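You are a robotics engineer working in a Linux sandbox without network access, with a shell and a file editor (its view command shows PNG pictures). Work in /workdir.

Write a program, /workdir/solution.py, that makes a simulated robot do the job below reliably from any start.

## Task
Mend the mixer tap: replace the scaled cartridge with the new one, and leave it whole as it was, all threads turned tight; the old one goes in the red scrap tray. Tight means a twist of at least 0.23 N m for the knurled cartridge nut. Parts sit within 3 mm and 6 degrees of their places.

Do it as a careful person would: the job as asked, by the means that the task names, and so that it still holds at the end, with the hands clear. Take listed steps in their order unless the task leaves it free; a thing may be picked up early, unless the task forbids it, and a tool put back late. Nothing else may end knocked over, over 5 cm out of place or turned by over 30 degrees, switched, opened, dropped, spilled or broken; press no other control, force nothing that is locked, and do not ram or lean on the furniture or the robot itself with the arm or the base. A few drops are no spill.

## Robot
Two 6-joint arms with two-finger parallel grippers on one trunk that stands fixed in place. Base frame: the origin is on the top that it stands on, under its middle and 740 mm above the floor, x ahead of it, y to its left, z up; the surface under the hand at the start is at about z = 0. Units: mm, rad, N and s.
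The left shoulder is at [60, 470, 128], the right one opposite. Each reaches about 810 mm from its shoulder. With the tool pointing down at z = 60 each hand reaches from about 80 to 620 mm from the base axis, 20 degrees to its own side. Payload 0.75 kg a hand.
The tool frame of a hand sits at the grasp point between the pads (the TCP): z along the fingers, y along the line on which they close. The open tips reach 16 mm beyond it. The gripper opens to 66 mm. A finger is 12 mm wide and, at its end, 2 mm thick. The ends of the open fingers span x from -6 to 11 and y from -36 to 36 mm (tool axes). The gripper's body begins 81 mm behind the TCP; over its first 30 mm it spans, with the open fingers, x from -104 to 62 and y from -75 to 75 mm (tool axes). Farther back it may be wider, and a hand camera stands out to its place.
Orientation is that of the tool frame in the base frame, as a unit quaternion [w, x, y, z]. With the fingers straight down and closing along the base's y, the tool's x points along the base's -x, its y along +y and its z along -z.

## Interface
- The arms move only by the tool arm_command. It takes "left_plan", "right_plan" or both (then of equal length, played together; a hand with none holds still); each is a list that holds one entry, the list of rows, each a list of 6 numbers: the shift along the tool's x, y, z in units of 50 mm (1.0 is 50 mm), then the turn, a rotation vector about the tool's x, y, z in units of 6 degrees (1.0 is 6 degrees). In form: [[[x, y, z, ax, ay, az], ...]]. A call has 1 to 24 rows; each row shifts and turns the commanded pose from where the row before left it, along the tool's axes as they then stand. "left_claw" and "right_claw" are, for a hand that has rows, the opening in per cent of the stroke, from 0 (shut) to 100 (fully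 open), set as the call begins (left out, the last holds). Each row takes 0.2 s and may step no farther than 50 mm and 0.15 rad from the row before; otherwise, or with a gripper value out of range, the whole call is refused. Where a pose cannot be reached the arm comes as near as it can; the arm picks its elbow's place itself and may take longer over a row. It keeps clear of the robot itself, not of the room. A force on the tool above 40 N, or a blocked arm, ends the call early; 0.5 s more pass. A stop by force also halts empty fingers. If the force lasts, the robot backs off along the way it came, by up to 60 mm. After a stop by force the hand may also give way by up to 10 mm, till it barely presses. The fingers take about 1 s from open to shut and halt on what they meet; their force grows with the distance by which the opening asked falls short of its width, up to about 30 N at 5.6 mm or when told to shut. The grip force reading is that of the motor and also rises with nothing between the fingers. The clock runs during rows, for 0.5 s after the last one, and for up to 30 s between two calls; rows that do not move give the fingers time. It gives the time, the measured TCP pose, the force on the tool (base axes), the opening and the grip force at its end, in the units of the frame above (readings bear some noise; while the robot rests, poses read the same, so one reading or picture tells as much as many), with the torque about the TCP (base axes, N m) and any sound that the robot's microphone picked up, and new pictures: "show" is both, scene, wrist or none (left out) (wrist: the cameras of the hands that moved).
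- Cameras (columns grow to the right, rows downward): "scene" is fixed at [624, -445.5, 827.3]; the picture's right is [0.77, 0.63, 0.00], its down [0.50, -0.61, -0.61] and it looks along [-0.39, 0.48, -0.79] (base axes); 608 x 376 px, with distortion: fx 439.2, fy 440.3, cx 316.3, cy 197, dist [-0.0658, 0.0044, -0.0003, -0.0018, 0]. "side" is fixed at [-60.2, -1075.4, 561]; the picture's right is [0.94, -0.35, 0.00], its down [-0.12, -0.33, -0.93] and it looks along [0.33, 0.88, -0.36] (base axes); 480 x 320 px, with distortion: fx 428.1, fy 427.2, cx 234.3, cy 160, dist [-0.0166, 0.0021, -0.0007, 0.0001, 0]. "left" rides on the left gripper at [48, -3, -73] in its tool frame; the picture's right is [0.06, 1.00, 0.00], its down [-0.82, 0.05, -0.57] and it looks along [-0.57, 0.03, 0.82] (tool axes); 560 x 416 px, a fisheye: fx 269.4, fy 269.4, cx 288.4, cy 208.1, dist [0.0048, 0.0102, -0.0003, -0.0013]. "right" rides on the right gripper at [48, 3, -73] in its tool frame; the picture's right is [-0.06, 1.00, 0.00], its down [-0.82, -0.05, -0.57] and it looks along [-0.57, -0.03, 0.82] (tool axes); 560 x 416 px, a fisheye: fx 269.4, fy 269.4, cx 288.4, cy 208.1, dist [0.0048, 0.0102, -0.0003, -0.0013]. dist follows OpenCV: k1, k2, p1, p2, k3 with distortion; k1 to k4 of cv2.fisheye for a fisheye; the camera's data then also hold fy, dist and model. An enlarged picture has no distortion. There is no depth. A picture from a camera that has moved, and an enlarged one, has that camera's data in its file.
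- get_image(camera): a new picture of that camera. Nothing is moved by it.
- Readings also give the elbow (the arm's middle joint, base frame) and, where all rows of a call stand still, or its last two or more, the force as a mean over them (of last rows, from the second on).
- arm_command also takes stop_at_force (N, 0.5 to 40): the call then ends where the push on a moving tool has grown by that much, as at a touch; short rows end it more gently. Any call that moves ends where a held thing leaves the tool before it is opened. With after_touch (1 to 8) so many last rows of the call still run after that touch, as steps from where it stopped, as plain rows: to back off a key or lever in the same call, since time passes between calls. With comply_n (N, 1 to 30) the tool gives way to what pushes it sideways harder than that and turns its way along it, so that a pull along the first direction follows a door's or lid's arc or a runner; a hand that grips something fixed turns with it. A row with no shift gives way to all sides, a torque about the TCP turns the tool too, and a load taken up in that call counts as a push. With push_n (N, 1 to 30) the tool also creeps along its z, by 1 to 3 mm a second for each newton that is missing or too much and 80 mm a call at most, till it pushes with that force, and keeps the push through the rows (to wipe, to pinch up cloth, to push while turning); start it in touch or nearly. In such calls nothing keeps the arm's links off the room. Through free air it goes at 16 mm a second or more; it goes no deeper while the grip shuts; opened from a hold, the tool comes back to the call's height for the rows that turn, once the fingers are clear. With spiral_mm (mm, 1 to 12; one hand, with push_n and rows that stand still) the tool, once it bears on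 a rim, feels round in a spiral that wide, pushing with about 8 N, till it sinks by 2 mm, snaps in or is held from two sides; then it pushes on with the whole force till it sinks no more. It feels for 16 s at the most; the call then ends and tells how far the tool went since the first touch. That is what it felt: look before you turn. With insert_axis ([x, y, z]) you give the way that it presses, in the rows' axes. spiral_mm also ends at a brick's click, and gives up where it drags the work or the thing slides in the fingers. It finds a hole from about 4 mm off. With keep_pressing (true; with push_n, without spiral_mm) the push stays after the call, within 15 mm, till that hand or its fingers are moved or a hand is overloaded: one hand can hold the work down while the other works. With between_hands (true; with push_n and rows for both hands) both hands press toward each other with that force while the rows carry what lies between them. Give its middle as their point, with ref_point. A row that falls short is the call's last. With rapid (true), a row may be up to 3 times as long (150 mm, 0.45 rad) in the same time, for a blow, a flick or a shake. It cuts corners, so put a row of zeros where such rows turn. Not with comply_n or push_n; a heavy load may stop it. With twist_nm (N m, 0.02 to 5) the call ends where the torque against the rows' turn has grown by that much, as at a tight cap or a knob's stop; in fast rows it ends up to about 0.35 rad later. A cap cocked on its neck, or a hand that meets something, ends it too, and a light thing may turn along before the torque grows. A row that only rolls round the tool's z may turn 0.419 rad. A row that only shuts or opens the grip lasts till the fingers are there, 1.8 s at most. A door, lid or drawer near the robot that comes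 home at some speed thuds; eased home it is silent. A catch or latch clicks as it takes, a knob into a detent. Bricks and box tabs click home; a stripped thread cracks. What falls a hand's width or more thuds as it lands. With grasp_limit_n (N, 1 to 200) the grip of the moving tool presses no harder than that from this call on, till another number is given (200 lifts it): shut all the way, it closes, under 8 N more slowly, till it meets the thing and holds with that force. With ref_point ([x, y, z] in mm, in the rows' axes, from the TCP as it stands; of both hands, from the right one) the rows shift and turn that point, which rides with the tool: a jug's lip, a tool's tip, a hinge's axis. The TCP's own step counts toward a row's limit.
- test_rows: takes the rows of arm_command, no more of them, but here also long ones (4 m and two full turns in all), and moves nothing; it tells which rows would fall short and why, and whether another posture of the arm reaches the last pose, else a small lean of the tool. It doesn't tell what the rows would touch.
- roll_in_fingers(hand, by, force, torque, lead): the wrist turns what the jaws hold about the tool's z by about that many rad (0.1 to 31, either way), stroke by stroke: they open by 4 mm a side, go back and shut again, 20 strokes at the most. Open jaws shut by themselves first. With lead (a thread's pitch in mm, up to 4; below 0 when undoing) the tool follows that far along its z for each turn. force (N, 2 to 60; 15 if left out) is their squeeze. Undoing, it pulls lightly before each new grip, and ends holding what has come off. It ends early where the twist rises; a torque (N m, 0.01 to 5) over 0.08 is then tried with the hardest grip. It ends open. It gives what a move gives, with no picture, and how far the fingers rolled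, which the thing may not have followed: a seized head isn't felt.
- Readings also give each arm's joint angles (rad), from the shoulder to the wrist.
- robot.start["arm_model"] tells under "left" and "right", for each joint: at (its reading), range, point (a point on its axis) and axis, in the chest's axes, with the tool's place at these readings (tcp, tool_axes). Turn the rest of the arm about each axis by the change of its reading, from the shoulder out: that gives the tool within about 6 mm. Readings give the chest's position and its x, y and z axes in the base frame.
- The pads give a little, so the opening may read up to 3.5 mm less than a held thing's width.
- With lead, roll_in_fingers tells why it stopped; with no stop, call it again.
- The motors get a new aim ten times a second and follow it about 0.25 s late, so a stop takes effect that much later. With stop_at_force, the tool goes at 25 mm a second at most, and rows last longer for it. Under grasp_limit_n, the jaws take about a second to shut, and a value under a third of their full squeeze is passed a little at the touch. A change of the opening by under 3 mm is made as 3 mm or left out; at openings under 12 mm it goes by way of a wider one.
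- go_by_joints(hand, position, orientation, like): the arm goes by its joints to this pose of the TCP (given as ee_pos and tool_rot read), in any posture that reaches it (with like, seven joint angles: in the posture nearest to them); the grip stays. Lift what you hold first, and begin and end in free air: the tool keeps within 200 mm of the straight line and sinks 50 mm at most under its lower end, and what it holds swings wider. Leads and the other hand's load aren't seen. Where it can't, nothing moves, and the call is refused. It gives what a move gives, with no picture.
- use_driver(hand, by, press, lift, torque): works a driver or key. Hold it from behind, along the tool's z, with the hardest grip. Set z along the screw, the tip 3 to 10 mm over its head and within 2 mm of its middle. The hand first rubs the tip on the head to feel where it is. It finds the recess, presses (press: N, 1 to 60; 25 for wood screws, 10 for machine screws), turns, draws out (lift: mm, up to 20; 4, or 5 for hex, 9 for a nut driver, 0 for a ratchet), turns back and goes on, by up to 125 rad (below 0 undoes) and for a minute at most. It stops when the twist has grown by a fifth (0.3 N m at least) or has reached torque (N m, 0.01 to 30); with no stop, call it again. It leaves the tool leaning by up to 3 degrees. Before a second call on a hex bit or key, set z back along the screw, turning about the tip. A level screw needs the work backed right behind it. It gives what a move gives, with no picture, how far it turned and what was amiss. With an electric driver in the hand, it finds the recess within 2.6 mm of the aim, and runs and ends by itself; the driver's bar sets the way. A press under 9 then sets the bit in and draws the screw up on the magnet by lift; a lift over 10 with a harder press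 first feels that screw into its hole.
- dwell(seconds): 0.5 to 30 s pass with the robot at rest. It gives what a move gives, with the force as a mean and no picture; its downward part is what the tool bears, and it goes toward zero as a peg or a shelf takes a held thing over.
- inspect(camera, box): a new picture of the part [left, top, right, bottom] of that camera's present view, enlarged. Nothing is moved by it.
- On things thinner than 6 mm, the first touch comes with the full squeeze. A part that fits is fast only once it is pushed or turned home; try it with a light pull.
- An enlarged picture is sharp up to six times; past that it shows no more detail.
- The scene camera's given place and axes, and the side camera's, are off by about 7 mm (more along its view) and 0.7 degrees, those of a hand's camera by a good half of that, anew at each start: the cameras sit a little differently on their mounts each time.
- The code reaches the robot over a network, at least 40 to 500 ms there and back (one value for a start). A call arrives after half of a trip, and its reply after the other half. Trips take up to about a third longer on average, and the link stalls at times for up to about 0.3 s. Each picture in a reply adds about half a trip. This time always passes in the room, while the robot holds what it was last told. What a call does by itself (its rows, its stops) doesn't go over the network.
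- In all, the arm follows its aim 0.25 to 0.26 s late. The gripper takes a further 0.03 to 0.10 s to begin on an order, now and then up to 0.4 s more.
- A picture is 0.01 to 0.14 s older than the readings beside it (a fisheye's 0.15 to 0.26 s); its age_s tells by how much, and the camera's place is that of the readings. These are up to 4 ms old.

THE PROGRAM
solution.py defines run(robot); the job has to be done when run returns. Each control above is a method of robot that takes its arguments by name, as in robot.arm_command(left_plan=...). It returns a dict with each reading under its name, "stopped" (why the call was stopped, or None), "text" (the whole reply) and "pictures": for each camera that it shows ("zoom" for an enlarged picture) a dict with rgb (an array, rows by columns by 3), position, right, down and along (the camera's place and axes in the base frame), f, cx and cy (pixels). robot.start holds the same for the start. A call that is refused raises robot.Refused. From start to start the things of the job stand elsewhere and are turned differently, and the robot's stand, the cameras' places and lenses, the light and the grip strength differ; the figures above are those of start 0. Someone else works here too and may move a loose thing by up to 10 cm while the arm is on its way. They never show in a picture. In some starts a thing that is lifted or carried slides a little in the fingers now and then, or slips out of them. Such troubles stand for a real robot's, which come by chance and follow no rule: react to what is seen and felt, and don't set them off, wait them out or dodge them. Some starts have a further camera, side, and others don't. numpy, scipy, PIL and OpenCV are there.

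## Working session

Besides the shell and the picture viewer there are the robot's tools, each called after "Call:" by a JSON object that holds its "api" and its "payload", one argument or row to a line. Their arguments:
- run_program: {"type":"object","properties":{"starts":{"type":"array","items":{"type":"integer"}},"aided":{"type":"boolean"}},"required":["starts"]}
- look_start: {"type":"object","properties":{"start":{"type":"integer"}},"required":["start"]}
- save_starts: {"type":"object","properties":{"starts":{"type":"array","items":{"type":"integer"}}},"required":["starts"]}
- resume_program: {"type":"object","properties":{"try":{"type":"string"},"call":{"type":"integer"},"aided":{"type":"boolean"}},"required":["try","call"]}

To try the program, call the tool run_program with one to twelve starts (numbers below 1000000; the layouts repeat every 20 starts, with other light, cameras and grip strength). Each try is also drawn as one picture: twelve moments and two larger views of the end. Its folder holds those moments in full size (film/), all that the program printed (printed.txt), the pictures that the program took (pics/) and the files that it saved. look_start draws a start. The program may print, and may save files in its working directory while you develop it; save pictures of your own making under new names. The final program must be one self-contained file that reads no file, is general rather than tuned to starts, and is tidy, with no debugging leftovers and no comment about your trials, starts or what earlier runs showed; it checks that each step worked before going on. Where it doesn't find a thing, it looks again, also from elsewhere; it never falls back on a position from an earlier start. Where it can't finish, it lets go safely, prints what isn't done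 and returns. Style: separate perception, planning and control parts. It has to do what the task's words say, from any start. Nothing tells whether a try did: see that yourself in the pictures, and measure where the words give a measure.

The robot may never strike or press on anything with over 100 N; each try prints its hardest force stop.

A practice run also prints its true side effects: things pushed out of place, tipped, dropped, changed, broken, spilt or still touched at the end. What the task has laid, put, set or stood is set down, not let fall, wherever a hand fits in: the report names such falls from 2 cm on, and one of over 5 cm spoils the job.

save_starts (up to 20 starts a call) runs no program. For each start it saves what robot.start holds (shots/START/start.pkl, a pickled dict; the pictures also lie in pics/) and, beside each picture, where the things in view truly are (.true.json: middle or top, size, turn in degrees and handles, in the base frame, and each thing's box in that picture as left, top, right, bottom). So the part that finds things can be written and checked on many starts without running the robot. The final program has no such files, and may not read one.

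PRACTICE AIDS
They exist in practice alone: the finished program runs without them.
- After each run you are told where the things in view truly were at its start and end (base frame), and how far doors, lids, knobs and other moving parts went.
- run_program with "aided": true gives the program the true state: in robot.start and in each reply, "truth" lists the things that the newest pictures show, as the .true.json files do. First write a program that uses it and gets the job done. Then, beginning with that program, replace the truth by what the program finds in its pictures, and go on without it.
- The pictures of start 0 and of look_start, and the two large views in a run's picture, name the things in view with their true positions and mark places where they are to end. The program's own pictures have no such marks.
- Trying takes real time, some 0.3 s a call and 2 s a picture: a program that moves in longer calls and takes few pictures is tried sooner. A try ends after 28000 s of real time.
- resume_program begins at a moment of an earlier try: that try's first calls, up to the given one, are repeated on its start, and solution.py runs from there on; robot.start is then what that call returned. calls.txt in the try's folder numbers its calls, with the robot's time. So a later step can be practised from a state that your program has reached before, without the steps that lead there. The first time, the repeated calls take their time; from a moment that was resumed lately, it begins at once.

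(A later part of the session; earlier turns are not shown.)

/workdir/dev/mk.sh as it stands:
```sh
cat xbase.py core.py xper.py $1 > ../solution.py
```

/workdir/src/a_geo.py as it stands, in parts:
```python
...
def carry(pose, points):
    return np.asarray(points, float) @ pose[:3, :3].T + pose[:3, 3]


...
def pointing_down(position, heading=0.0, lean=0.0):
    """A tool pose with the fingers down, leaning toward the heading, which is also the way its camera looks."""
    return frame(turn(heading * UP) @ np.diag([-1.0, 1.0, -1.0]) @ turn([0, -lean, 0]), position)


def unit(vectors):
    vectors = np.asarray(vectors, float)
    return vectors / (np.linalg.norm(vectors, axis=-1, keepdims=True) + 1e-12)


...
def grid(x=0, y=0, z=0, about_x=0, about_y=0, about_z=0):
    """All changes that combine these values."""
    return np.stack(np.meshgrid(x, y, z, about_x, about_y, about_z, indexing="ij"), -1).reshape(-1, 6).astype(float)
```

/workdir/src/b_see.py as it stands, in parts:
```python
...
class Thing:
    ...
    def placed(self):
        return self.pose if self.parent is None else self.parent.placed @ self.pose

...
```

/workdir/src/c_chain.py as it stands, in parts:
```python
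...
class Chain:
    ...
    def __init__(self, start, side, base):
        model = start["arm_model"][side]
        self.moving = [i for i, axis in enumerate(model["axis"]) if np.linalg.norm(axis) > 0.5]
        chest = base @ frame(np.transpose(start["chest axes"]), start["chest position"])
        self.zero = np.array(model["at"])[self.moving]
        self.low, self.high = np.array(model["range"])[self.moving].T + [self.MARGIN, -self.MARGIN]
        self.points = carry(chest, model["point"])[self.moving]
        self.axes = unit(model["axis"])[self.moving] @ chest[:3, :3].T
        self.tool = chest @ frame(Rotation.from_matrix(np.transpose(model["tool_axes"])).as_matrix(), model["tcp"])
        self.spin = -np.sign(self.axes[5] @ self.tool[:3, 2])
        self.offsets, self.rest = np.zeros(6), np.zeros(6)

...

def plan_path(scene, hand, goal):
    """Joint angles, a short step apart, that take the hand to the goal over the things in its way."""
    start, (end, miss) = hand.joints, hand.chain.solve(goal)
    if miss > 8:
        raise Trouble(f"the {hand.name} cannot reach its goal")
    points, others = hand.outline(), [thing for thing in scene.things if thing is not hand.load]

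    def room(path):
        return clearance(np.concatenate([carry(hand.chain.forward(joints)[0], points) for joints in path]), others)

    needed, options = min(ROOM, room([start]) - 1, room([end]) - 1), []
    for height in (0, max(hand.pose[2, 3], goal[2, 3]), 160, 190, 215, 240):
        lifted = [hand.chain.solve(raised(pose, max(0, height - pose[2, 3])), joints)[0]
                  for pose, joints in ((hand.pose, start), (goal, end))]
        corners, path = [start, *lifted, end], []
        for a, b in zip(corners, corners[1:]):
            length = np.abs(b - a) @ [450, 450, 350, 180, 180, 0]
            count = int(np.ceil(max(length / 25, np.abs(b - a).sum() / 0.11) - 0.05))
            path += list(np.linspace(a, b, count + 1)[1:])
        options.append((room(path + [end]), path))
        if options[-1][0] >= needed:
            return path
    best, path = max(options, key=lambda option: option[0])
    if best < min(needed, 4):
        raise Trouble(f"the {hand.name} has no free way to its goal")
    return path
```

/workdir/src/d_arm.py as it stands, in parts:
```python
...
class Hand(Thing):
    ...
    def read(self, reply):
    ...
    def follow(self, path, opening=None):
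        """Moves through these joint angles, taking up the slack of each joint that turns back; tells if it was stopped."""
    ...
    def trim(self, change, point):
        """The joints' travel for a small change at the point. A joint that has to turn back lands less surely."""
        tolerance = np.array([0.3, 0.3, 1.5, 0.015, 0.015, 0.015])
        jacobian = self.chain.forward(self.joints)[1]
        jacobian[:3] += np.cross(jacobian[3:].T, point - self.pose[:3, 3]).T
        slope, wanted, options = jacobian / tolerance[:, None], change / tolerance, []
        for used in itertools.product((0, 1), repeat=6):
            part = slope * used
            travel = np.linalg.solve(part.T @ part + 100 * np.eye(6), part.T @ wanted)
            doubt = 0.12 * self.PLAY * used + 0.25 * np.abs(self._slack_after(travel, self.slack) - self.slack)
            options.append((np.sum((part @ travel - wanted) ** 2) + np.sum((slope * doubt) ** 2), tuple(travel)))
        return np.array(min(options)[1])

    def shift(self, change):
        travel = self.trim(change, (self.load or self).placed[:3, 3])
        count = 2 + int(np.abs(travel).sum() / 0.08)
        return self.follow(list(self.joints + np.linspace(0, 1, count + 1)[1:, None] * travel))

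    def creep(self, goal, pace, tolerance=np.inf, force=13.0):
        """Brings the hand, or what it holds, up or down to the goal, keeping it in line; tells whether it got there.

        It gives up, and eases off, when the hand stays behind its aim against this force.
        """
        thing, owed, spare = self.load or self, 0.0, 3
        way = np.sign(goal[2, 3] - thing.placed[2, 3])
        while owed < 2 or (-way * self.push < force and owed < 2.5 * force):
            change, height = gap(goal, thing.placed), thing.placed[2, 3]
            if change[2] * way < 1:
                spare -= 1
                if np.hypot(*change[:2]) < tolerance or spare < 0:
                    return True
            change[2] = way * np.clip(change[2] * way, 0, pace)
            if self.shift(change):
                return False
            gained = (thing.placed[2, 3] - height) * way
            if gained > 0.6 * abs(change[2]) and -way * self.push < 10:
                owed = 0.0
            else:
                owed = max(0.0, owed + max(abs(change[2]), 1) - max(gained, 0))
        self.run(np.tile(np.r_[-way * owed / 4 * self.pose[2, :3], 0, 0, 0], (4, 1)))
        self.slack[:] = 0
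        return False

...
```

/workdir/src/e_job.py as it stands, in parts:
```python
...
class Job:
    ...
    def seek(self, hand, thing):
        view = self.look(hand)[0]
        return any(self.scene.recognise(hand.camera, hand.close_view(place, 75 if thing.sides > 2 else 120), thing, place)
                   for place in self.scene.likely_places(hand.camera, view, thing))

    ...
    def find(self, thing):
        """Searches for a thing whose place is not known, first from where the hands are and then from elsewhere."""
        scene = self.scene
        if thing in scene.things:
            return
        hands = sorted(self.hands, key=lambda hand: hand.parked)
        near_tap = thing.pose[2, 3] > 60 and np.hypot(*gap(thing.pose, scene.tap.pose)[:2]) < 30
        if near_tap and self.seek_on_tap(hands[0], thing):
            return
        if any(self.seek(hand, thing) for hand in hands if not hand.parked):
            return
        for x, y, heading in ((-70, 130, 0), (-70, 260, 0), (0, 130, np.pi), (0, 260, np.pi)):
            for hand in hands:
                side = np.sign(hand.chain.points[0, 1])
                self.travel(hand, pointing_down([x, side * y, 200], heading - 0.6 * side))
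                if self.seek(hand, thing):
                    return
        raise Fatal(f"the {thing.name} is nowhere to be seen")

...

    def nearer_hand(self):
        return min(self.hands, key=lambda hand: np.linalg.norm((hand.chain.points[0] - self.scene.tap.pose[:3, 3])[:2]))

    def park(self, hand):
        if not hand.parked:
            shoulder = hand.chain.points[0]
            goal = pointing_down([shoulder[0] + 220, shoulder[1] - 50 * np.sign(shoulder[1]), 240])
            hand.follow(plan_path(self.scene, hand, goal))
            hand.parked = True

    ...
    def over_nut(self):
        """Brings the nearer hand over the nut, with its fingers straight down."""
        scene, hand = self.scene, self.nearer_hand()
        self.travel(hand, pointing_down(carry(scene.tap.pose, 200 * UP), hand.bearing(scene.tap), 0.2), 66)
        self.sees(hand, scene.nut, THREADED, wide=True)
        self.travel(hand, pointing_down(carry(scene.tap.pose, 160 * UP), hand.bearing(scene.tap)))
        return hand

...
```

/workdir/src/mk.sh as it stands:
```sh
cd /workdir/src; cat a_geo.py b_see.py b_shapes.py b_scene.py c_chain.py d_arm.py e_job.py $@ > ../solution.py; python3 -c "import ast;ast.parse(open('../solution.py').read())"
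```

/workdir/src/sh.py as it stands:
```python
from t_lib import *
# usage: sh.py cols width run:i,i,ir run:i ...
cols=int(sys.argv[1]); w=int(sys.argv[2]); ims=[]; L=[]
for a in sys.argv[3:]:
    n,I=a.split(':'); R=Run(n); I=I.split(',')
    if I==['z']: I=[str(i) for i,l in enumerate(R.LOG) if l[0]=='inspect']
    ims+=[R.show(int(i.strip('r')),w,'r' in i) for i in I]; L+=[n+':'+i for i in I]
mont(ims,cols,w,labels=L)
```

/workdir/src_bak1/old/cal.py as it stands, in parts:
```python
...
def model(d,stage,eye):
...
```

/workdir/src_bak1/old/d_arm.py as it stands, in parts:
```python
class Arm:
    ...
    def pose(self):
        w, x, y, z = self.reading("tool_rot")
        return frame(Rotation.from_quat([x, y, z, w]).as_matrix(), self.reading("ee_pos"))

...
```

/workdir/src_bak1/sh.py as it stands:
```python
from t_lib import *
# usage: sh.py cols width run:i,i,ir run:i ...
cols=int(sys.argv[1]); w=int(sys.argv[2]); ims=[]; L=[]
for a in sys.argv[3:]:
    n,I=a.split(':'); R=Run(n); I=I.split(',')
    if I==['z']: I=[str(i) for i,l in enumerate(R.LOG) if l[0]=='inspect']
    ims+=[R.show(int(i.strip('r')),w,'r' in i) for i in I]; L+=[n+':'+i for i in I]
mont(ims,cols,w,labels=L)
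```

View /workdir/v/a.png

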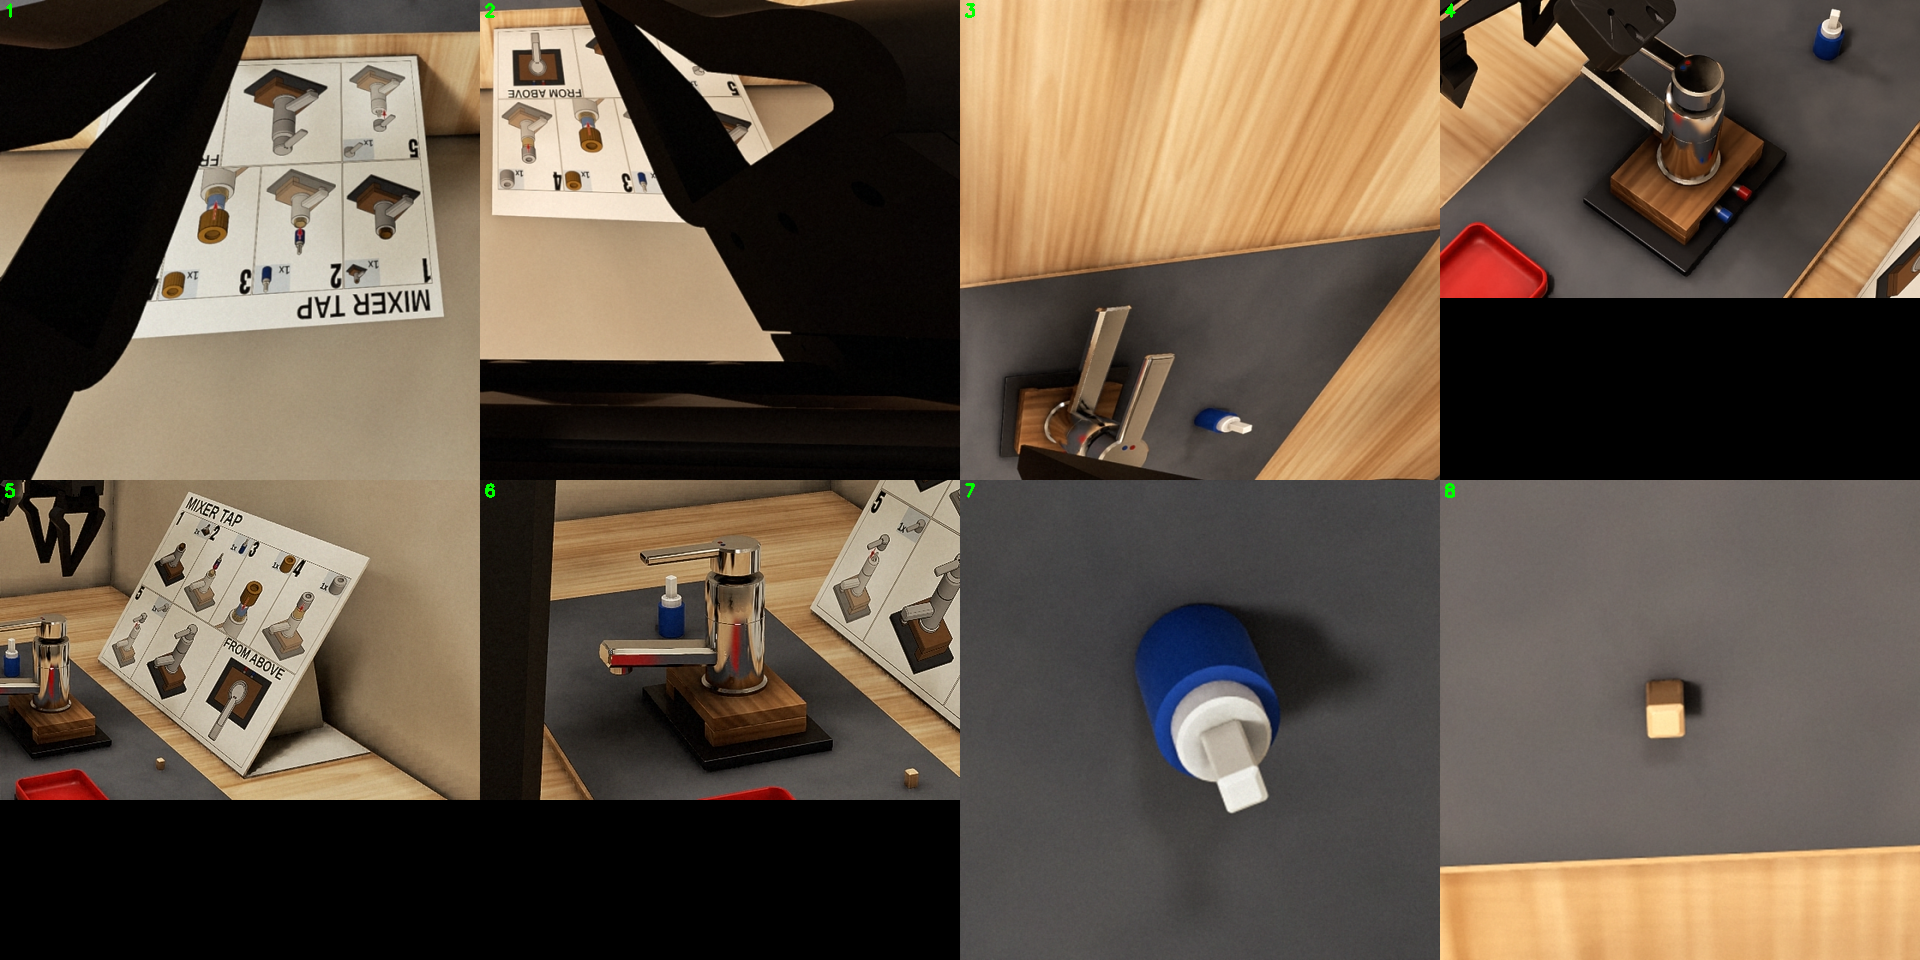

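```bash
cd /workdir/runs; for n in cover nut lever; do echo $n; grep -H "measure $n" 029*/trace.txt 030*/trace.txt 031*/trace.txt | grep -v "t90\|t180" | sed 's/_start/_/; s/\/trace.txt:/:/' | awk '$4>0.35 && $4<0.66 {printf "%s %s%s  ", $1,$4,($0~/inhand/?"h":"")}'; echo; done
```

```text
cover
031_2:449 0.64  031_24:75 0.58h  031_24:443 0.64h  031_26:428 0.62h  031_26:434 0.61h  031_29:87 0.62  031_29:394 0.61  
nut
031_24:334 0.65  031_24:403 0.51  031_29:326 0.63  031_29:350 0.63  
lever
029_21:45 0.38h  031_24:16 0.65  031_24:31 0.62h  031_24:489 0.64h  031_24:493 0.64h  
```

```bash
cd /workdir/src; python3 sh.py 4 480 31_2:449 31_24:75,443,403 31_26:428 31_29:87,394,326 31_24:16,31,489,334
```

```text
(no output)
```

View /workdir/v/a.png

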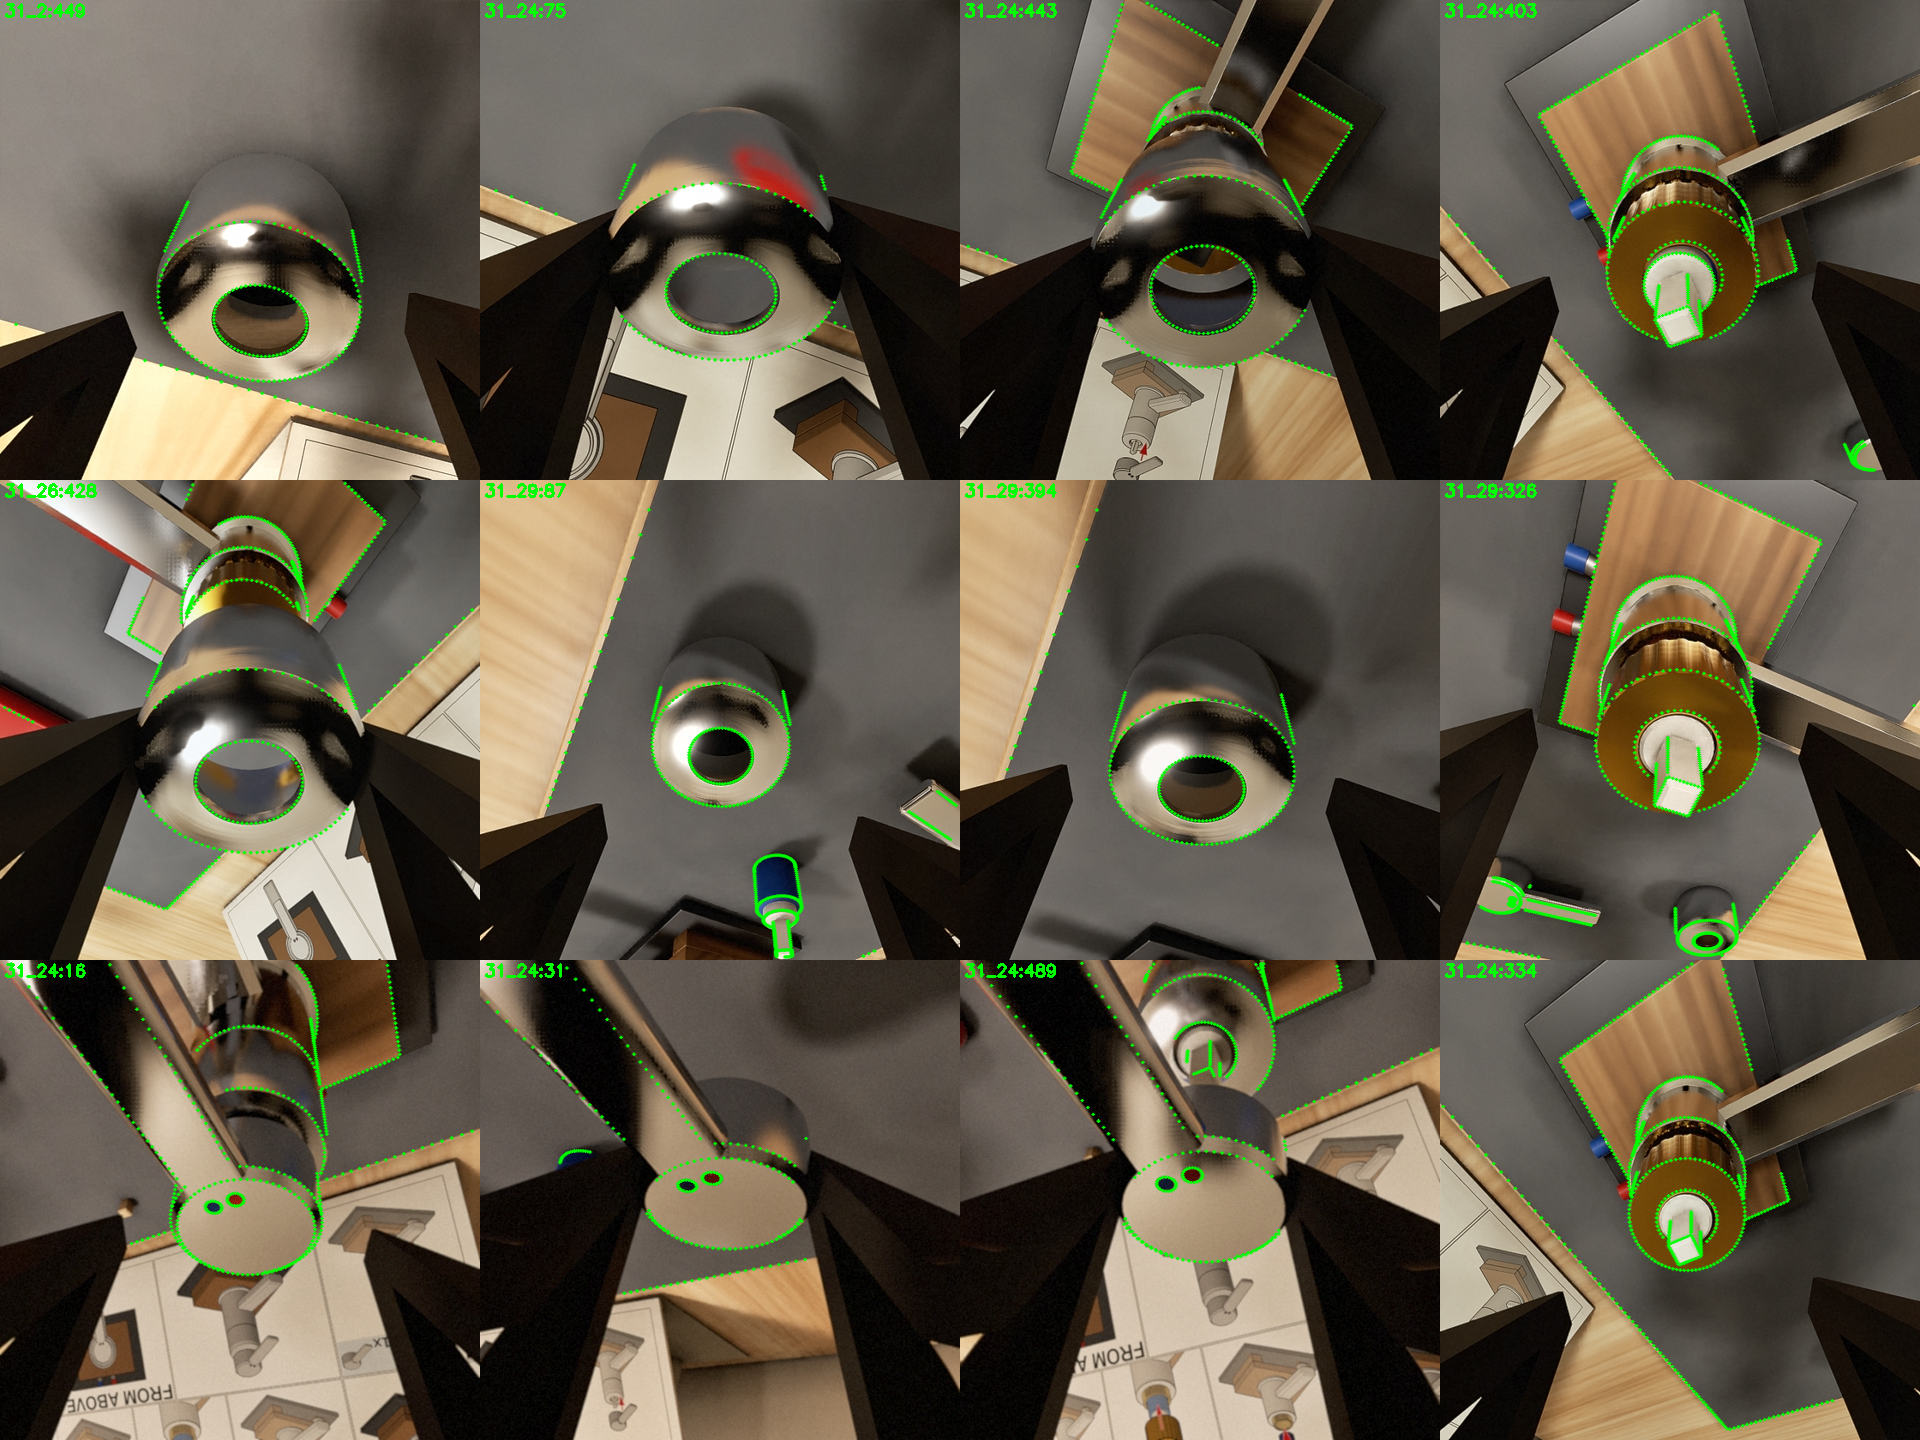

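```bash
cd /workdir/src; cp -r ../src ../src_bak2; python3 - <<'E'
import re
def sub(f,a,b):
    s=open(f).read(); assert s.count(a)==1,(f,a,s.count(a)); open(f,'w').write(s.replace(a,b))
sub('c_chain.py','''        self.points = carry(chest, model["point"])[self.moving]
''','''        self.low[1] = -0.2  # an upper arm that leans farther back could meet the room
        self.points = carry(chest, model["point"])[self.moving]
''')
sub('c_chain.py','''def plan_path(scene, hand, goal):''','''def plan_view(hand, point, height=200):
    """A pose within easy reach from which the hand's camera has a free view of the point on the table."""
    shoulder = hand.chain.points[0, :2]
    way = point[:2] - shoulder
    reach = np.clip(np.linalg.norm(way), 320, 520)
    lean = np.arctan2(np.linalg.norm(way) - reach, height).clip(-0.4, 0.6)
    return pointing_down([*(shoulder + reach * unit(way)), height], np.arctan2(way[1], way[0]), lean)


def plan_path(scene, hand, goal):''')
sub('d_arm.py','''    def shift(self, change):
        travel = self.trim(change, (self.load or self).placed[:3, 3])
        count = 2 + int(np.abs(travel).sum() / 0.08)
        return self.follow(list(self.joints + np.linspace(0, 1, count + 1)[1:, None] * travel))

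''','')
sub('d_arm.py','''        """The joints' travel for a small change at the point. A joint that has to turn back lands less surely."""''',
'''        """The joints' travel for a small change at the point, and the rise that it gives.

        A joint that has to turn back lands less surely, and is left alone if the others can do its work.
        """''')
sub('d_arm.py','''        return np.array(min(options)[1])
''','''        travel = np.array(min(options)[1])
        return travel, jacobian[2] @ travel
''')
sub('d_arm.py','''            if change[2] * way < 1:
                spare -= 1
                if np.hypot(*change[:2]) < tolerance or spare < 0:
                    return True
            change[2] = way * np.clip(change[2] * way, 0, pace)
            if self.shift(change):
                return False
            gained = (thing.placed[2, 3] - height) * way
            if gained > 0.6 * abs(change[2]) and -way * self.push < 10:
                owed = 0.0
            else:
                owed = max(0.0, owed + max(abs(change[2]), 1) - max(gained, 0))
''','''            if change[2] * way < 1.5:
                spare -= 1
                if np.hypot(*change[:2]) < tolerance or spare < 0:
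                    return True
            change[2] = way * np.clip(change[2] * way, 0, pace)
            travel, rise = self.trim(change, thing.placed[:3, 3])
            if self.follow(np.linspace(self.joints, self.joints + travel, 3 + int(np.abs(travel).sum() / 0.08))[1:]):
                return False
            asked, gained = max(rise * way, 0.5), max((thing.placed[2, 3] - height) * way, 0)
            owed = 0.0 if gained > 0.6 * asked and -way * self.push < 10 else max(0.0, owed + asked - gained)
''')
sub('e_job.py','''            goal = pointing_down([shoulder[0] + 220, shoulder[1] - 50 * np.sign(shoulder[1]), 240])''',
'''            goal = pointing_down([shoulder[0] + 290, shoulder[1] - 40 * np.sign(shoulder[1]), 240])''')
sub('e_job.py','''        for x, y, heading in ((-70, 130, 0), (-70, 260, 0), (0, 130, np.pi), (0, 260, np.pi)):
            for hand in hands:
                side = np.sign(hand.chain.points[0, 1])
                self.travel(hand, pointing_down([x, side * y, 200], heading - 0.6 * side))
                if self.seek(hand, thing):
                    return
''','''        last = thing.pose[:3, 3]
        for point in [last] + sorted(grid([-190, -60, 70], [-250, -100, 100, 250])[:, :3], key=lambda p: np.linalg.norm(p - last)):
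            hand = self.hand_near(point)
            self.travel(hand, plan_view(hand, point), 66 if hand.load is None else None)
            if self.seek(hand, thing):
                return
''')
sub('e_job.py','''    def nearer_hand(self):
        return min(self.hands, key=lambda hand: np.linalg.norm((hand.chain.points[0] - self.scene.tap.pose[:3, 3])[:2]))
''','''    def hand_near(self, point):
        return min(self.hands, key=lambda hand: np.linalg.norm((hand.chain.points[0] - point)[:2]))
''')
s=open('e_job.py').read().replace('self.nearer_hand()','self.hand_near(self.scene.tap.pose[:3, 3])'); open('e_job.py','w').write(s)
E
grep -n "hand_near" e_job.py; sh mk.sh dbg.py
```

```text
98:            hand = self.hand_near(point)
106:    def hand_near(self, point):
258:        scene, hand = self.scene, self.hand_near(self.scene.tap.pose[:3, 3])
358:        scene, lever, hand = self.scene, self.scene.lever, self.hand_near(self.scene.tap.pose[:3, 3])
```

Call:
{"api": "run_program", "payload": {
  "starts": [40,41,43,45,47,48,50,51,52,53,55,59],
  "aided": true
}}

```text
start 40: the program ran to its end; ended at 744 s after 514 calls; force stops 0; side effects: none; picture: runs/032_start40/film.png
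truly, at the start (base frame, mm): new cartridge middle [387.0, 181.0, 38.0], turned 24.0 degrees; cartridge cover middle [370.0, -20.0, 124.0], turned -90.0 degrees; mixer lever middle [341.0, -20.0, 156.0], turned -90.0 degrees; mixer scrap top [305.0, -225.0, 13.0], turned -90.0 degrees; basin mixer tap middle [342.0, -20.0, 63.0], turned -90.0 degrees; red scrap tray middle [305.0, -225.0, 20.0], turned -90.0 degrees; grey work board middle [360.0, -20.0, 11.0], turned -90.0 degrees; tap leaflet middle [639.0, -6.0, 133.0], turned -90.0 degrees
truly, at the end (base frame, mm): new cartridge middle [372.0, -23.0, 130.0], turned -3.0 degrees; cartridge cover middle [372.0, -23.0, 124.0], turned -94.0 degrees; knurled cartridge nut middle [372.0, -24.0, 121.0], turned -17.0 degrees; mixer lever middle [343.0, -21.0, 156.0], turned -95.0 degrees; scaled cartridge middle [306.0, -225.0, 42.0], turned -60.0 degrees; mixer scrap top [305.0, -225.0, 13.0], turned -90.0 degrees; basin mixer tap middle [344.0, -22.0, 63.0], turned -93.0 degrees; grey work board middle [360.0, -20.0, 11.0], turned -90.0 degrees; tap leaflet middle [639.0, -6.0, 133.0], turned -90.0 degrees; red scrap tray middle [305.0, -225.0, 20.0], turned -90.0 degrees
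503 The tap is mended.
504 Trouble: the right hand cannot reach its goal
506 Trouble: the right hand cannot reach its goal
508 Trouble: the right hand cannot reach its goal
510 Trouble: the right hand cannot reach its goal
512 Trouble: the right hand cannot reach its goal
514 Trouble: the right hand cannot reach its goal
514 The hands could not be withdrawn.
calls 515 pics 86 clock 743.5 real 990 cpu 23

start 41: the program ran to its end; ended at 275 s after 199 calls; force stops 0; side effects: none; picture: runs/032_start41/film.png
truly, at the start (base frame, mm): new cartridge middle [359.0, 194.0, 38.0], turned -32.0 degrees; cartridge cover middle [320.0, 30.0, 124.0], turned -90.0 degrees; mixer lever middle [291.0, 30.0, 156.0], turned -90.0 degrees; mixer scrap top [255.0, -175.0, 13.0], turned -90.0 degrees; red scrap tray middle [255.0, -175.0, 20.0], turned -90.0 degrees; basin mixer tap middle [292.0, 30.0, 63.0], turned -90.0 degrees; grey work board middle [310.0, 30.0, 11.0], turned -90.0 degrees; tap leaflet middle [579.0, -10.0, 133.0], turned -90.0 degrees
truly, at the end (base frame, mm): new cartridge middle [359.0, 194.0, 38.0], turned -32.0 degrees; cartridge cover middle [379.0, 310.0, 26.0], turned -90.0 degrees; knurled cartridge nut middle [221.0, 150.0, 22.0], turned 118.0 degrees; mixer lever middle [251.0, 249.0, 20.0], turned -90.0 degrees; scaled cartridge middle [322.0, 32.0, 130.0], turned -89.0 degrees; mixer scrap top [255.0, -175.0, 13.0], turned -90.0 degrees; basin mixer tap middle [293.0, 31.0, 63.0], turned -89.0 degrees; grey work board middle [310.0, 30.0, 11.0], turned -90.0 degrees; red scrap tray middle [255.0, -175.0, 20.0], turned -90.0 degrees; tap leaflet middle [579.0, -10.0, 133.0], turned -90.0 degrees
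183 Trouble: the left hand cannot reach its goal
184 Trouble: the left hand cannot reach its goal
185 Trouble: the left hand cannot reach its goal
186 Trouble: the left hand cannot reach its goal
187 Trouble: the left hand cannot reach its goal
188 Trouble: the left hand cannot reach its goal
188 Giving up: too many tries. Not done: scrapping the old cartridge, fitting the new cartridge, putting the nut on, tightening the nut, putting the cover on, putting the lever on, pressing the lever home
189 Trouble: the left hand cannot reach its goal
191 Trouble: the left hand cannot reach its goal
193 Trouble: the left hand cannot reach its goal
195 Trouble: the left hand cannot reach its goal
197 Trouble: the left hand cannot reach its goal
199 Trouble: the left hand cannot reach its goal
199 The hands could not be withdrawn.
calls 200 pics 35 clock 275.0 real 408 cpu 17

start 43: the program ran to its end; ended at 327 s after 235 calls; force stops 0; side effects: none; picture: runs/032_start43/film.png
truly, at the start (base frame, mm): new cartridge middle [301.0, 169.0, 38.0], turned 121.0 degrees; cartridge cover middle [270.0, 30.0, 124.0], turned -90.0 degrees; mixer lever middle [241.0, 30.0, 156.0], turned -90.0 degrees; mixer scrap top [205.0, -175.0, 13.0], turned -90.0 degrees; red scrap tray middle [205.0, -175.0, 20.0], turned -90.0 degrees; basin mixer tap middle [242.0, 30.0, 63.0], turned -90.0 degrees; grey work board middle [260.0, 30.0, 11.0], turned -90.0 degrees; tap leaflet middle [523.0, -12.0, 133.0], turned -89.0 degrees
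truly, at the end (base frame, mm): new cartridge middle [301.0, 169.0, 38.0], turned 121.0 degrees; cartridge cover middle [329.0, 270.0, 26.0], turned -90.0 degrees; knurled cartridge nut middle [170.0, 152.0, 22.0], turned -5.0 degrees; mixer lever middle [201.0, 230.0, 20.0], turned -90.0 degrees; scaled cartridge middle [205.0, -176.0, 42.0], turned -120.0 degrees; mixer scrap top [205.0, -175.0, 13.0], turned -90.0 degrees; red scrap tray middle [205.0, -175.0, 20.0], turned -90.0 degrees; basin mixer tap middle [244.0, 31.0, 63.0], turned -88.0 degrees; grey work board middle [260.0, 30.0, 11.0], turned -90.0 degrees; tap leaflet middle [523.0, -12.0, 133.0], turned -89.0 degrees
219 Trouble: the right hand cannot reach its goal
220 Trouble: the right hand cannot reach its goal
221 Trouble: the right hand cannot reach its goal
222 Trouble: the right hand cannot reach its goal
223 Trouble: the right hand cannot reach its goal
224 Trouble: the right hand cannot reach its goal
224 Giving up: too many tries. Not done: fitting the new cartridge, putting the nut on, tightening the nut, putting the cover on, putting the lever on, pressing the lever home
225 Trouble: the right hand cannot reach its goal
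227 Trouble: the right hand cannot reach its goal
229 Trouble: the right hand cannot reach its goal
231 Trouble: the right hand cannot reach its goal
233 Trouble: the right hand cannot reach its goal
235 Trouble: the right hand cannot reach its goal
235 The hands could not be withdrawn.
calls 236 pics 42 clock 327.3 real 447 cpu 13

start 45: the program ran to its end; ended at 323 s after 240 calls; force stops 0; side effects: none; picture: runs/032_start45/film.png
truly, at the start (base frame, mm): new cartridge middle [262.0, 220.0, 38.0], turned -61.0 degrees; cartridge cover middle [320.0, 30.0, 124.0], turned -90.0 degrees; mixer lever middle [291.0, 30.0, 156.0], turned -90.0 degrees; mixer scrap top [255.0, -175.0, 13.0], turned -90.0 degrees; basin mixer tap middle [292.0, 30.0, 63.0], turned -90.0 degrees; red scrap tray middle [255.0, -175.0, 20.0], turned -90.0 degrees; grey work board middle [310.0, 30.0, 11.0], turned -90.0 degrees; tap leaflet middle [574.0, -16.0, 133.0], turned -87.0 degrees
truly, at the end (base frame, mm): new cartridge middle [262.0, 220.0, 38.0], turned -61.0 degrees; cartridge cover middle [357.0, 193.0, 26.0], turned -89.0 degrees; knurled cartridge nut middle [218.0, 153.0, 22.0], turned 65.0 degrees; mixer lever middle [349.0, 288.0, 20.0], turned -89.0 degrees; scaled cartridge middle [254.0, -174.0, 42.0], turned -120.0 degrees; mixer scrap top [255.0, -175.0, 13.0], turned -90.0 degrees; red scrap tray middle [255.0, -175.0, 20.0], turned -90.0 degrees; basin mixer tap middle [294.0, 32.0, 63.0], turned -87.0 degrees; grey work board middle [310.0, 30.0, 11.0], turned -90.0 degrees; tap leaflet middle [574.0, -16.0, 133.0], turned -87.0 degrees
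224 Trouble: the right hand cannot reach its goal
225 Trouble: the right hand cannot reach its goal
226 Trouble: the right hand cannot reach its goal
227 Trouble: the right hand cannot reach its goal
228 Trouble: the right hand cannot reach its goal
229 Trouble: the right hand cannot reach its goal
229 Giving up: too many tries. Not done: fitting the new cartridge, putting the nut on, tightening the nut, putting the cover on, putting the lever on, pressing the lever home
230 Trouble: the right hand cannot reach its goal
232 Trouble: the right hand cannot reach its goal
234 Trouble: the right hand cannot reach its goal
236 Trouble: the right hand cannot reach its goal
238 Trouble: the right hand cannot reach its goal
240 Trouble: the right hand cannot reach its goal
240 The hands could not be withdrawn.
calls 241 pics 42 clock 323.3 real 449 cpu 14

start 47: the program ran to its end; ended at 774 s after 528 calls; force stops 0; side effects: none; picture: runs/032_start47/film.png
truly, at the start (base frame, mm): new cartridge middle [414.0, 66.0, 38.0], turned -7.0 degrees; cartridge cover middle [320.0, 30.0, 124.0], turned -90.0 degrees; mixer lever middle [291.0, 30.0, 156.0], turned -90.0 degrees; mixer scrap top [255.0, -175.0, 13.0], turned -90.0 degrees; basin mixer tap middle [292.0, 30.0, 63.0], turned -90.0 degrees; red scrap tray middle [255.0, -175.0, 20.0], turned -90.0 degrees; grey work board middle [310.0, 30.0, 11.0], turned -90.0 degrees; tap leaflet middle [574.0, 52.0, 133.0], turned -93.0 degrees
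truly, at the end (base frame, mm): cartridge cover middle [324.0, 33.0, 124.0], turned -86.0 degrees; mixer lever middle [295.0, 32.0, 156.0], turned -86.0 degrees; scaled cartridge middle [255.0, -173.0, 42.0], turned -118.0 degrees; mixer scrap top [255.0, -175.0, 13.0], turned -90.0 degrees; red scrap tray middle [255.0, -175.0, 20.0], turned -90.0 degrees; basin mixer tap middle [295.0, 32.0, 63.0], turned -86.0 degrees; tap leaflet middle [574.0, 52.0, 133.0], turned -93.0 degrees
287 Trouble: the nut is not where it was
525 The tap is mended.
calls 529 pics 94 clock 774.1 real 1040 cpu 23

start 48: the program ran to its end; ended at 780 s after 499 calls; force stops 0; side effects: none; picture: runs/032_start48/film.png
truly, at the start (base frame, mm): new cartridge middle [403.0, 228.0, 38.0], turned 4.0 degrees; cartridge cover middle [370.0, 30.0, 124.0], turned -90.0 degrees; mixer lever middle [341.0, 30.0, 156.0], turned -90.0 degrees; mixer scrap top [305.0, -175.0, 13.0], turned -90.0 degrees; basin mixer tap middle [342.0, 30.0, 63.0], turned -90.0 degrees; red scrap tray middle [305.0, -175.0, 20.0], turned -90.0 degrees; grey work board middle [360.0, 30.0, 11.0], turned -90.0 degrees; tap leaflet middle [646.0, 16.0, 133.0], turned -89.0 degrees
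truly, at the end (base frame, mm): cartridge cover middle [367.0, 31.0, 124.0], turned -91.0 degrees; mixer lever middle [338.0, 31.0, 156.0], turned -91.0 degrees; scaled cartridge middle [305.0, -176.0, 42.0], turned -120.0 degrees; mixer scrap top [305.0, -174.0, 13.0], turned -90.0 degrees; red scrap tray middle [305.0, -174.0, 20.0], turned -90.0 degrees; basin mixer tap middle [339.0, 32.0, 63.0], turned -92.0 degrees
496 The tap is mended.
calls 500 pics 86 clock 780.0 real 1008 cpu 21

start 50: the program ran to its end; ended at 402 s after 280 calls; force stops 0; side effects: none; picture: runs/032_start50/film.png
truly, at the start (base frame, mm): new cartridge middle [298.0, 102.0, 38.0], turned -80.0 degrees; cartridge cover middle [320.0, -20.0, 124.0], turned -90.0 degrees; mixer lever middle [291.0, -20.0, 156.0], turned -90.0 degrees; mixer scrap top [255.0, -225.0, 13.0], turned -90.0 degrees; basin mixer tap middle [292.0, -20.0, 63.0], turned -90.0 degrees; red scrap tray middle [255.0, -225.0, 20.0], turned -90.0 degrees; grey work board middle [310.0, -20.0, 11.0], turned -90.0 degrees; tap leaflet middle [583.0, -63.0, 133.0], turned -90.0 degrees
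truly, at the end (base frame, mm): new cartridge middle [298.0, 102.0, 38.0], turned -80.0 degrees; cartridge cover middle [376.0, -262.0, 26.0], turned -90.0 degrees; knurled cartridge nut middle [320.0, -20.0, 126.0], turned -172.0 degrees; mixer lever middle [311.0, 199.0, 20.0], turned -91.0 degrees; scaled cartridge middle [320.0, -20.0, 130.0], turned -90.0 degrees; mixer scrap top [255.0, -225.0, 13.0], turned -90.0 degrees; basin mixer tap middle [292.0, -20.0, 63.0], turned -90.0 degrees; grey work board middle [310.0, -20.0, 11.0], turned -90.0 degrees; red scrap tray middle [255.0, -225.0, 20.0], turned -90.0 degrees; tap leaflet middle [583.0, -63.0, 133.0], turned -90.0 degrees
144 Trouble: the right hand cannot reach its goal
167 Trouble: the right hand cannot reach its goal
194 Trouble: the right hand cannot reach its goal
221 Trouble: the right hand cannot reach its goal
243 Trouble: the right hand cannot reach its goal
266 Trouble: the right hand cannot reach its goal
266 Giving up: too many tries. Not done: taking the nut off, scrapping the old cartridge, fitting the new cartridge, putting the nut on, tightening the nut, putting the cover on, putting the lever on, pressing the lever home
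269 Trouble: the right hand cannot reach its goal
272 Trouble: the right hand cannot reach its goal
274 Trouble: the right hand cannot reach its goal
276 Trouble: the right hand cannot reach its goal
278 Trouble: the right hand cannot reach its goal
280 Trouble: the right hand cannot reach its goal
280 The hands could not be withdrawn.
calls 281 pics 49 clock 401.9 real 565 cpu 21

start 51: the program ran to its end; ended at 779 s after 519 calls; force stops 0; side effects: none; picture: runs/032_start51/film.png
truly, at the start (base frame, mm): new cartridge middle [207.0, 204.0, 38.0], turned -143.0 degrees; cartridge cover middle [220.0, -20.0, 124.0], turned -90.0 degrees; mixer lever middle [191.0, -20.0, 156.0], turned -90.0 degrees; mixer scrap top [155.0, -225.0, 13.0], turned -90.0 degrees; basin mixer tap middle [192.0, -20.0, 63.0], turned -90.0 degrees; tap leaflet middle [487.0, -27.0, 133.0], turned -87.0 degrees; grey work board middle [210.0, -20.0, 11.0], turned -90.0 degrees; red scrap tray middle [155.0, -225.0, 20.0], turned -90.0 degrees
truly, at the end (base frame, mm): new cartridge middle [220.0, -20.0, 130.0], turned -90.0 degrees; cartridge cover middle [221.0, -20.0, 124.0], turned -91.0 degrees; knurled cartridge nut middle [220.0, -20.0, 121.0], turned 88.0 degrees; mixer lever middle [191.0, -20.0, 156.0], turned -90.0 degrees; scaled cartridge middle [154.0, -223.0, 42.0], turned 30.0 degrees; mixer scrap top [155.0, -225.0, 13.0], turned -90.0 degrees; red scrap tray middle [155.0, -225.0, 20.0], turned -90.0 degrees; tap leaflet middle [487.0, -27.0, 133.0], turned -87.0 degrees
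49 Trouble: the cover is not where it was
450 Trouble: the lever is not where it was
516 The tap is mended.
calls 520 pics 94 clock 778.5 real 1045 cpu 28

start 52: the program ran to its end; ended at 40 s after 38 calls; force stops 0; side effects: none; picture: runs/032_start52/film.png
truly, at the start (base frame, mm): new cartridge middle [375.0, 217.0, 38.0], turned 170.0 degrees; cartridge cover middle [320.0, 30.0, 124.0], turned -90.0 degrees; mixer lever middle [291.0, 30.0, 156.0], turned -90.0 degrees; mixer scrap top [255.0, -175.0, 13.0], turned -90.0 degrees; basin mixer tap middle [292.0, 30.0, 63.0], turned -90.0 degrees; red scrap tray middle [255.0, -175.0, 20.0], turned -90.0 degrees; grey work board middle [310.0, 30.0, 11.0], turned -90.0 degrees; tap leaflet middle [578.0, 24.0, 133.0], turned -89.0 degrees
truly, at the end (base frame, mm): new cartridge middle [375.0, 217.0, 38.0], turned 170.0 degrees; cartridge cover middle [320.0, 30.0, 124.0], turned -90.0 degrees; mixer lever middle [291.0, 30.0, 156.0], turned -90.0 degrees; mixer scrap top [255.0, -175.0, 13.0], turned -90.0 degrees; basin mixer tap middle [292.0, 30.0, 63.0], turned -90.0 degrees; red scrap tray middle [255.0, -175.0, 20.0], turned -90.0 degrees; grey work board middle [310.0, 30.0, 11.0], turned -90.0 degrees; tap leaflet middle [578.0, 24.0, 133.0], turned -89.0 degrees
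6 Trouble: the right hand cannot reach its goal
8 Trouble: the right hand cannot reach its goal
10 Trouble: the right hand cannot reach its goal
12 Trouble: the right hand cannot reach its goal
14 Trouble: the right hand cannot reach its goal
16 Trouble: the right hand cannot reach its goal
16 Giving up: too many tries. Not done: taking the lever off, taking the cover off, taking the nut off, scrapping the old cartridge, fitting the new cartridge, putting the nut on, tightening the nut, putting the cover on, putting the lever on, pressing the lever home
18 Trouble: the left hand cannot reach its goal
22 Trouble: the left hand cannot reach its goal
26 Trouble: the left hand cannot reach its goal
30 Trouble: the left hand cannot reach its goal
34 Trouble: the left hand cannot reach its goal
38 Trouble: the left hand cannot reach its goal
38 The hands could not be withdrawn.
calls 39 pics 5 clock 40.1 real 51 cpu 6

start 53: the program ran to its end; ended at 842 s after 492 calls; force stops 0; side effects: none; picture: runs/032_start53/film.png
truly, at the start (base frame, mm): new cartridge middle [410.0, 56.0, 38.0], turned 136.0 degrees; cartridge cover middle [320.0, 30.0, 124.0], turned -90.0 degrees; mixer lever middle [291.0, 30.0, 156.0], turned -90.0 degrees; mixer scrap top [255.0, -175.0, 13.0], turned -90.0 degrees; basin mixer tap middle [292.0, 30.0, 63.0], turned -90.0 degrees; red scrap tray middle [255.0, -175.0, 20.0], turned -90.0 degrees; grey work board middle [310.0, 30.0, 11.0], turned -90.0 degrees; tap leaflet middle [581.0, 38.0, 133.0], turned -90.0 degrees
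truly, at the end (base frame, mm): new cartridge middle [322.0, 33.0, 130.0], turned 92.0 degrees; cartridge cover middle [322.0, 33.0, 124.0], turned -87.0 degrees; mixer lever middle [293.0, 32.0, 156.0], turned -88.0 degrees; scaled cartridge middle [255.0, -175.0, 42.0], turned -120.0 degrees; mixer scrap top [255.0, -174.0, 13.0], turned -90.0 degrees; red scrap tray middle [255.0, -174.0, 20.0], turned -90.0 degrees; basin mixer tap middle [293.0, 32.0, 63.0], turned -88.0 degrees
489 The tap is mended.
calls 493 pics 86 clock 842.0 real 1089 cpu 21

start 55: the program ran to its end; ended at 325 s after 210 calls; force stops 0; side effects: none; picture: runs/032_start55/film.png
truly, at the start (base frame, mm): new cartridge middle [415.0, -1.0, 38.0], turned 121.0 degrees; cartridge cover middle [320.0, 30.0, 124.0], turned -90.0 degrees; mixer lever middle [291.0, 30.0, 156.0], turned -90.0 degrees; mixer scrap top [255.0, -175.0, 13.0], turned -90.0 degrees; basin mixer tap middle [292.0, 30.0, 63.0], turned -90.0 degrees; red scrap tray middle [255.0, -175.0, 20.0], turned -90.0 degrees; grey work board middle [310.0, 30.0, 11.0], turned -90.0 degrees; tap leaflet middle [585.0, 49.0, 133.0], turned -92.0 degrees
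truly, at the end (base frame, mm): new cartridge middle [415.0, -1.0, 38.0], turned 121.0 degrees; cartridge cover middle [381.0, 189.0, 26.0], turned -88.0 degrees; knurled cartridge nut middle [339.0, 291.0, 22.0], turned -148.0 degrees; mixer lever middle [251.0, 209.0, 20.0], turned -90.0 degrees; scaled cartridge middle [320.0, 31.0, 130.0], turned -90.0 degrees; mixer scrap top [255.0, -175.0, 13.0], turned -90.0 degrees; basin mixer tap middle [291.0, 30.0, 63.0], turned -90.0 degrees; grey work board middle [310.0, 30.0, 11.0], turned -90.0 degrees; tap leaflet middle [585.0, 49.0, 133.0], turned -92.0 degrees; red scrap tray middle [255.0, -175.0, 20.0], turned -90.0 degrees
194 Trouble: the left hand cannot reach its goal
195 Trouble: the left hand cannot reach its goal
196 Trouble: the left hand cannot reach its goal
197 Trouble: the left hand cannot reach its goal
198 Trouble: the left hand cannot reach its goal
199 Trouble: the left hand cannot reach its goal
199 Giving up: too many tries. Not done: scrapping the old cartridge, fitting the new cartridge, putting the nut on, tightening the nut, putting the cover on, putting the lever on, pressing the lever home
200 Trouble: the left hand cannot reach its goal
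202 Trouble: the left hand cannot reach its goal
204 Trouble: the left hand cannot reach its goal
206 Trouble: the left hand cannot reach its goal
208 Trouble: the left hand cannot reach its goal
210 Trouble: the left hand cannot reach its goal
210 The hands could not be withdrawn.
calls 211 pics 43 clock 324.4 real 482 cpu 21

start 59: the program ran to its end; ended at 839 s after 523 calls; force stops 0; side effects: none; picture: runs/032_start59/film.png
truly, at the start (base frame, mm): new cartridge middle [372.0, 190.0, 38.0], turned 88.0 degrees; cartridge cover middle [370.0, -20.0, 124.0], turned -90.0 degrees; mixer lever middle [341.0, -20.0, 156.0], turned -90.0 degrees; mixer scrap top [305.0, -225.0, 13.0], turned -90.0 degrees; red scrap tray middle [305.0, -225.0, 20.0], turned -90.0 degrees; basin mixer tap middle [342.0, -20.0, 63.0], turned -90.0 degrees; grey work board middle [360.0, -20.0, 11.0], turned -90.0 degrees; tap leaflet middle [633.0, -36.0, 133.0], turned -91.0 degrees
truly, at the end (base frame, mm): new cartridge middle [370.0, -21.0, 130.0], turned 88.0 degrees; cartridge cover middle [370.0, -21.0, 124.0], turned -90.0 degrees; knurled cartridge nut middle [370.0, -21.0, 121.0], turned 33.0 degrees; mixer lever middle [341.0, -21.0, 156.0], turned -90.0 degrees; scaled cartridge middle [304.0, -226.0, 42.0], turned -121.0 degrees; mixer scrap top [305.0, -225.0, 13.0], turned -90.0 degrees; red scrap tray middle [305.0, -225.0, 20.0], turned -90.0 degrees
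399 Trouble: the cover is not where it was
520 The tap is mended.
calls 524 pics 90 clock 838.7 real 1095 cpu 24
```

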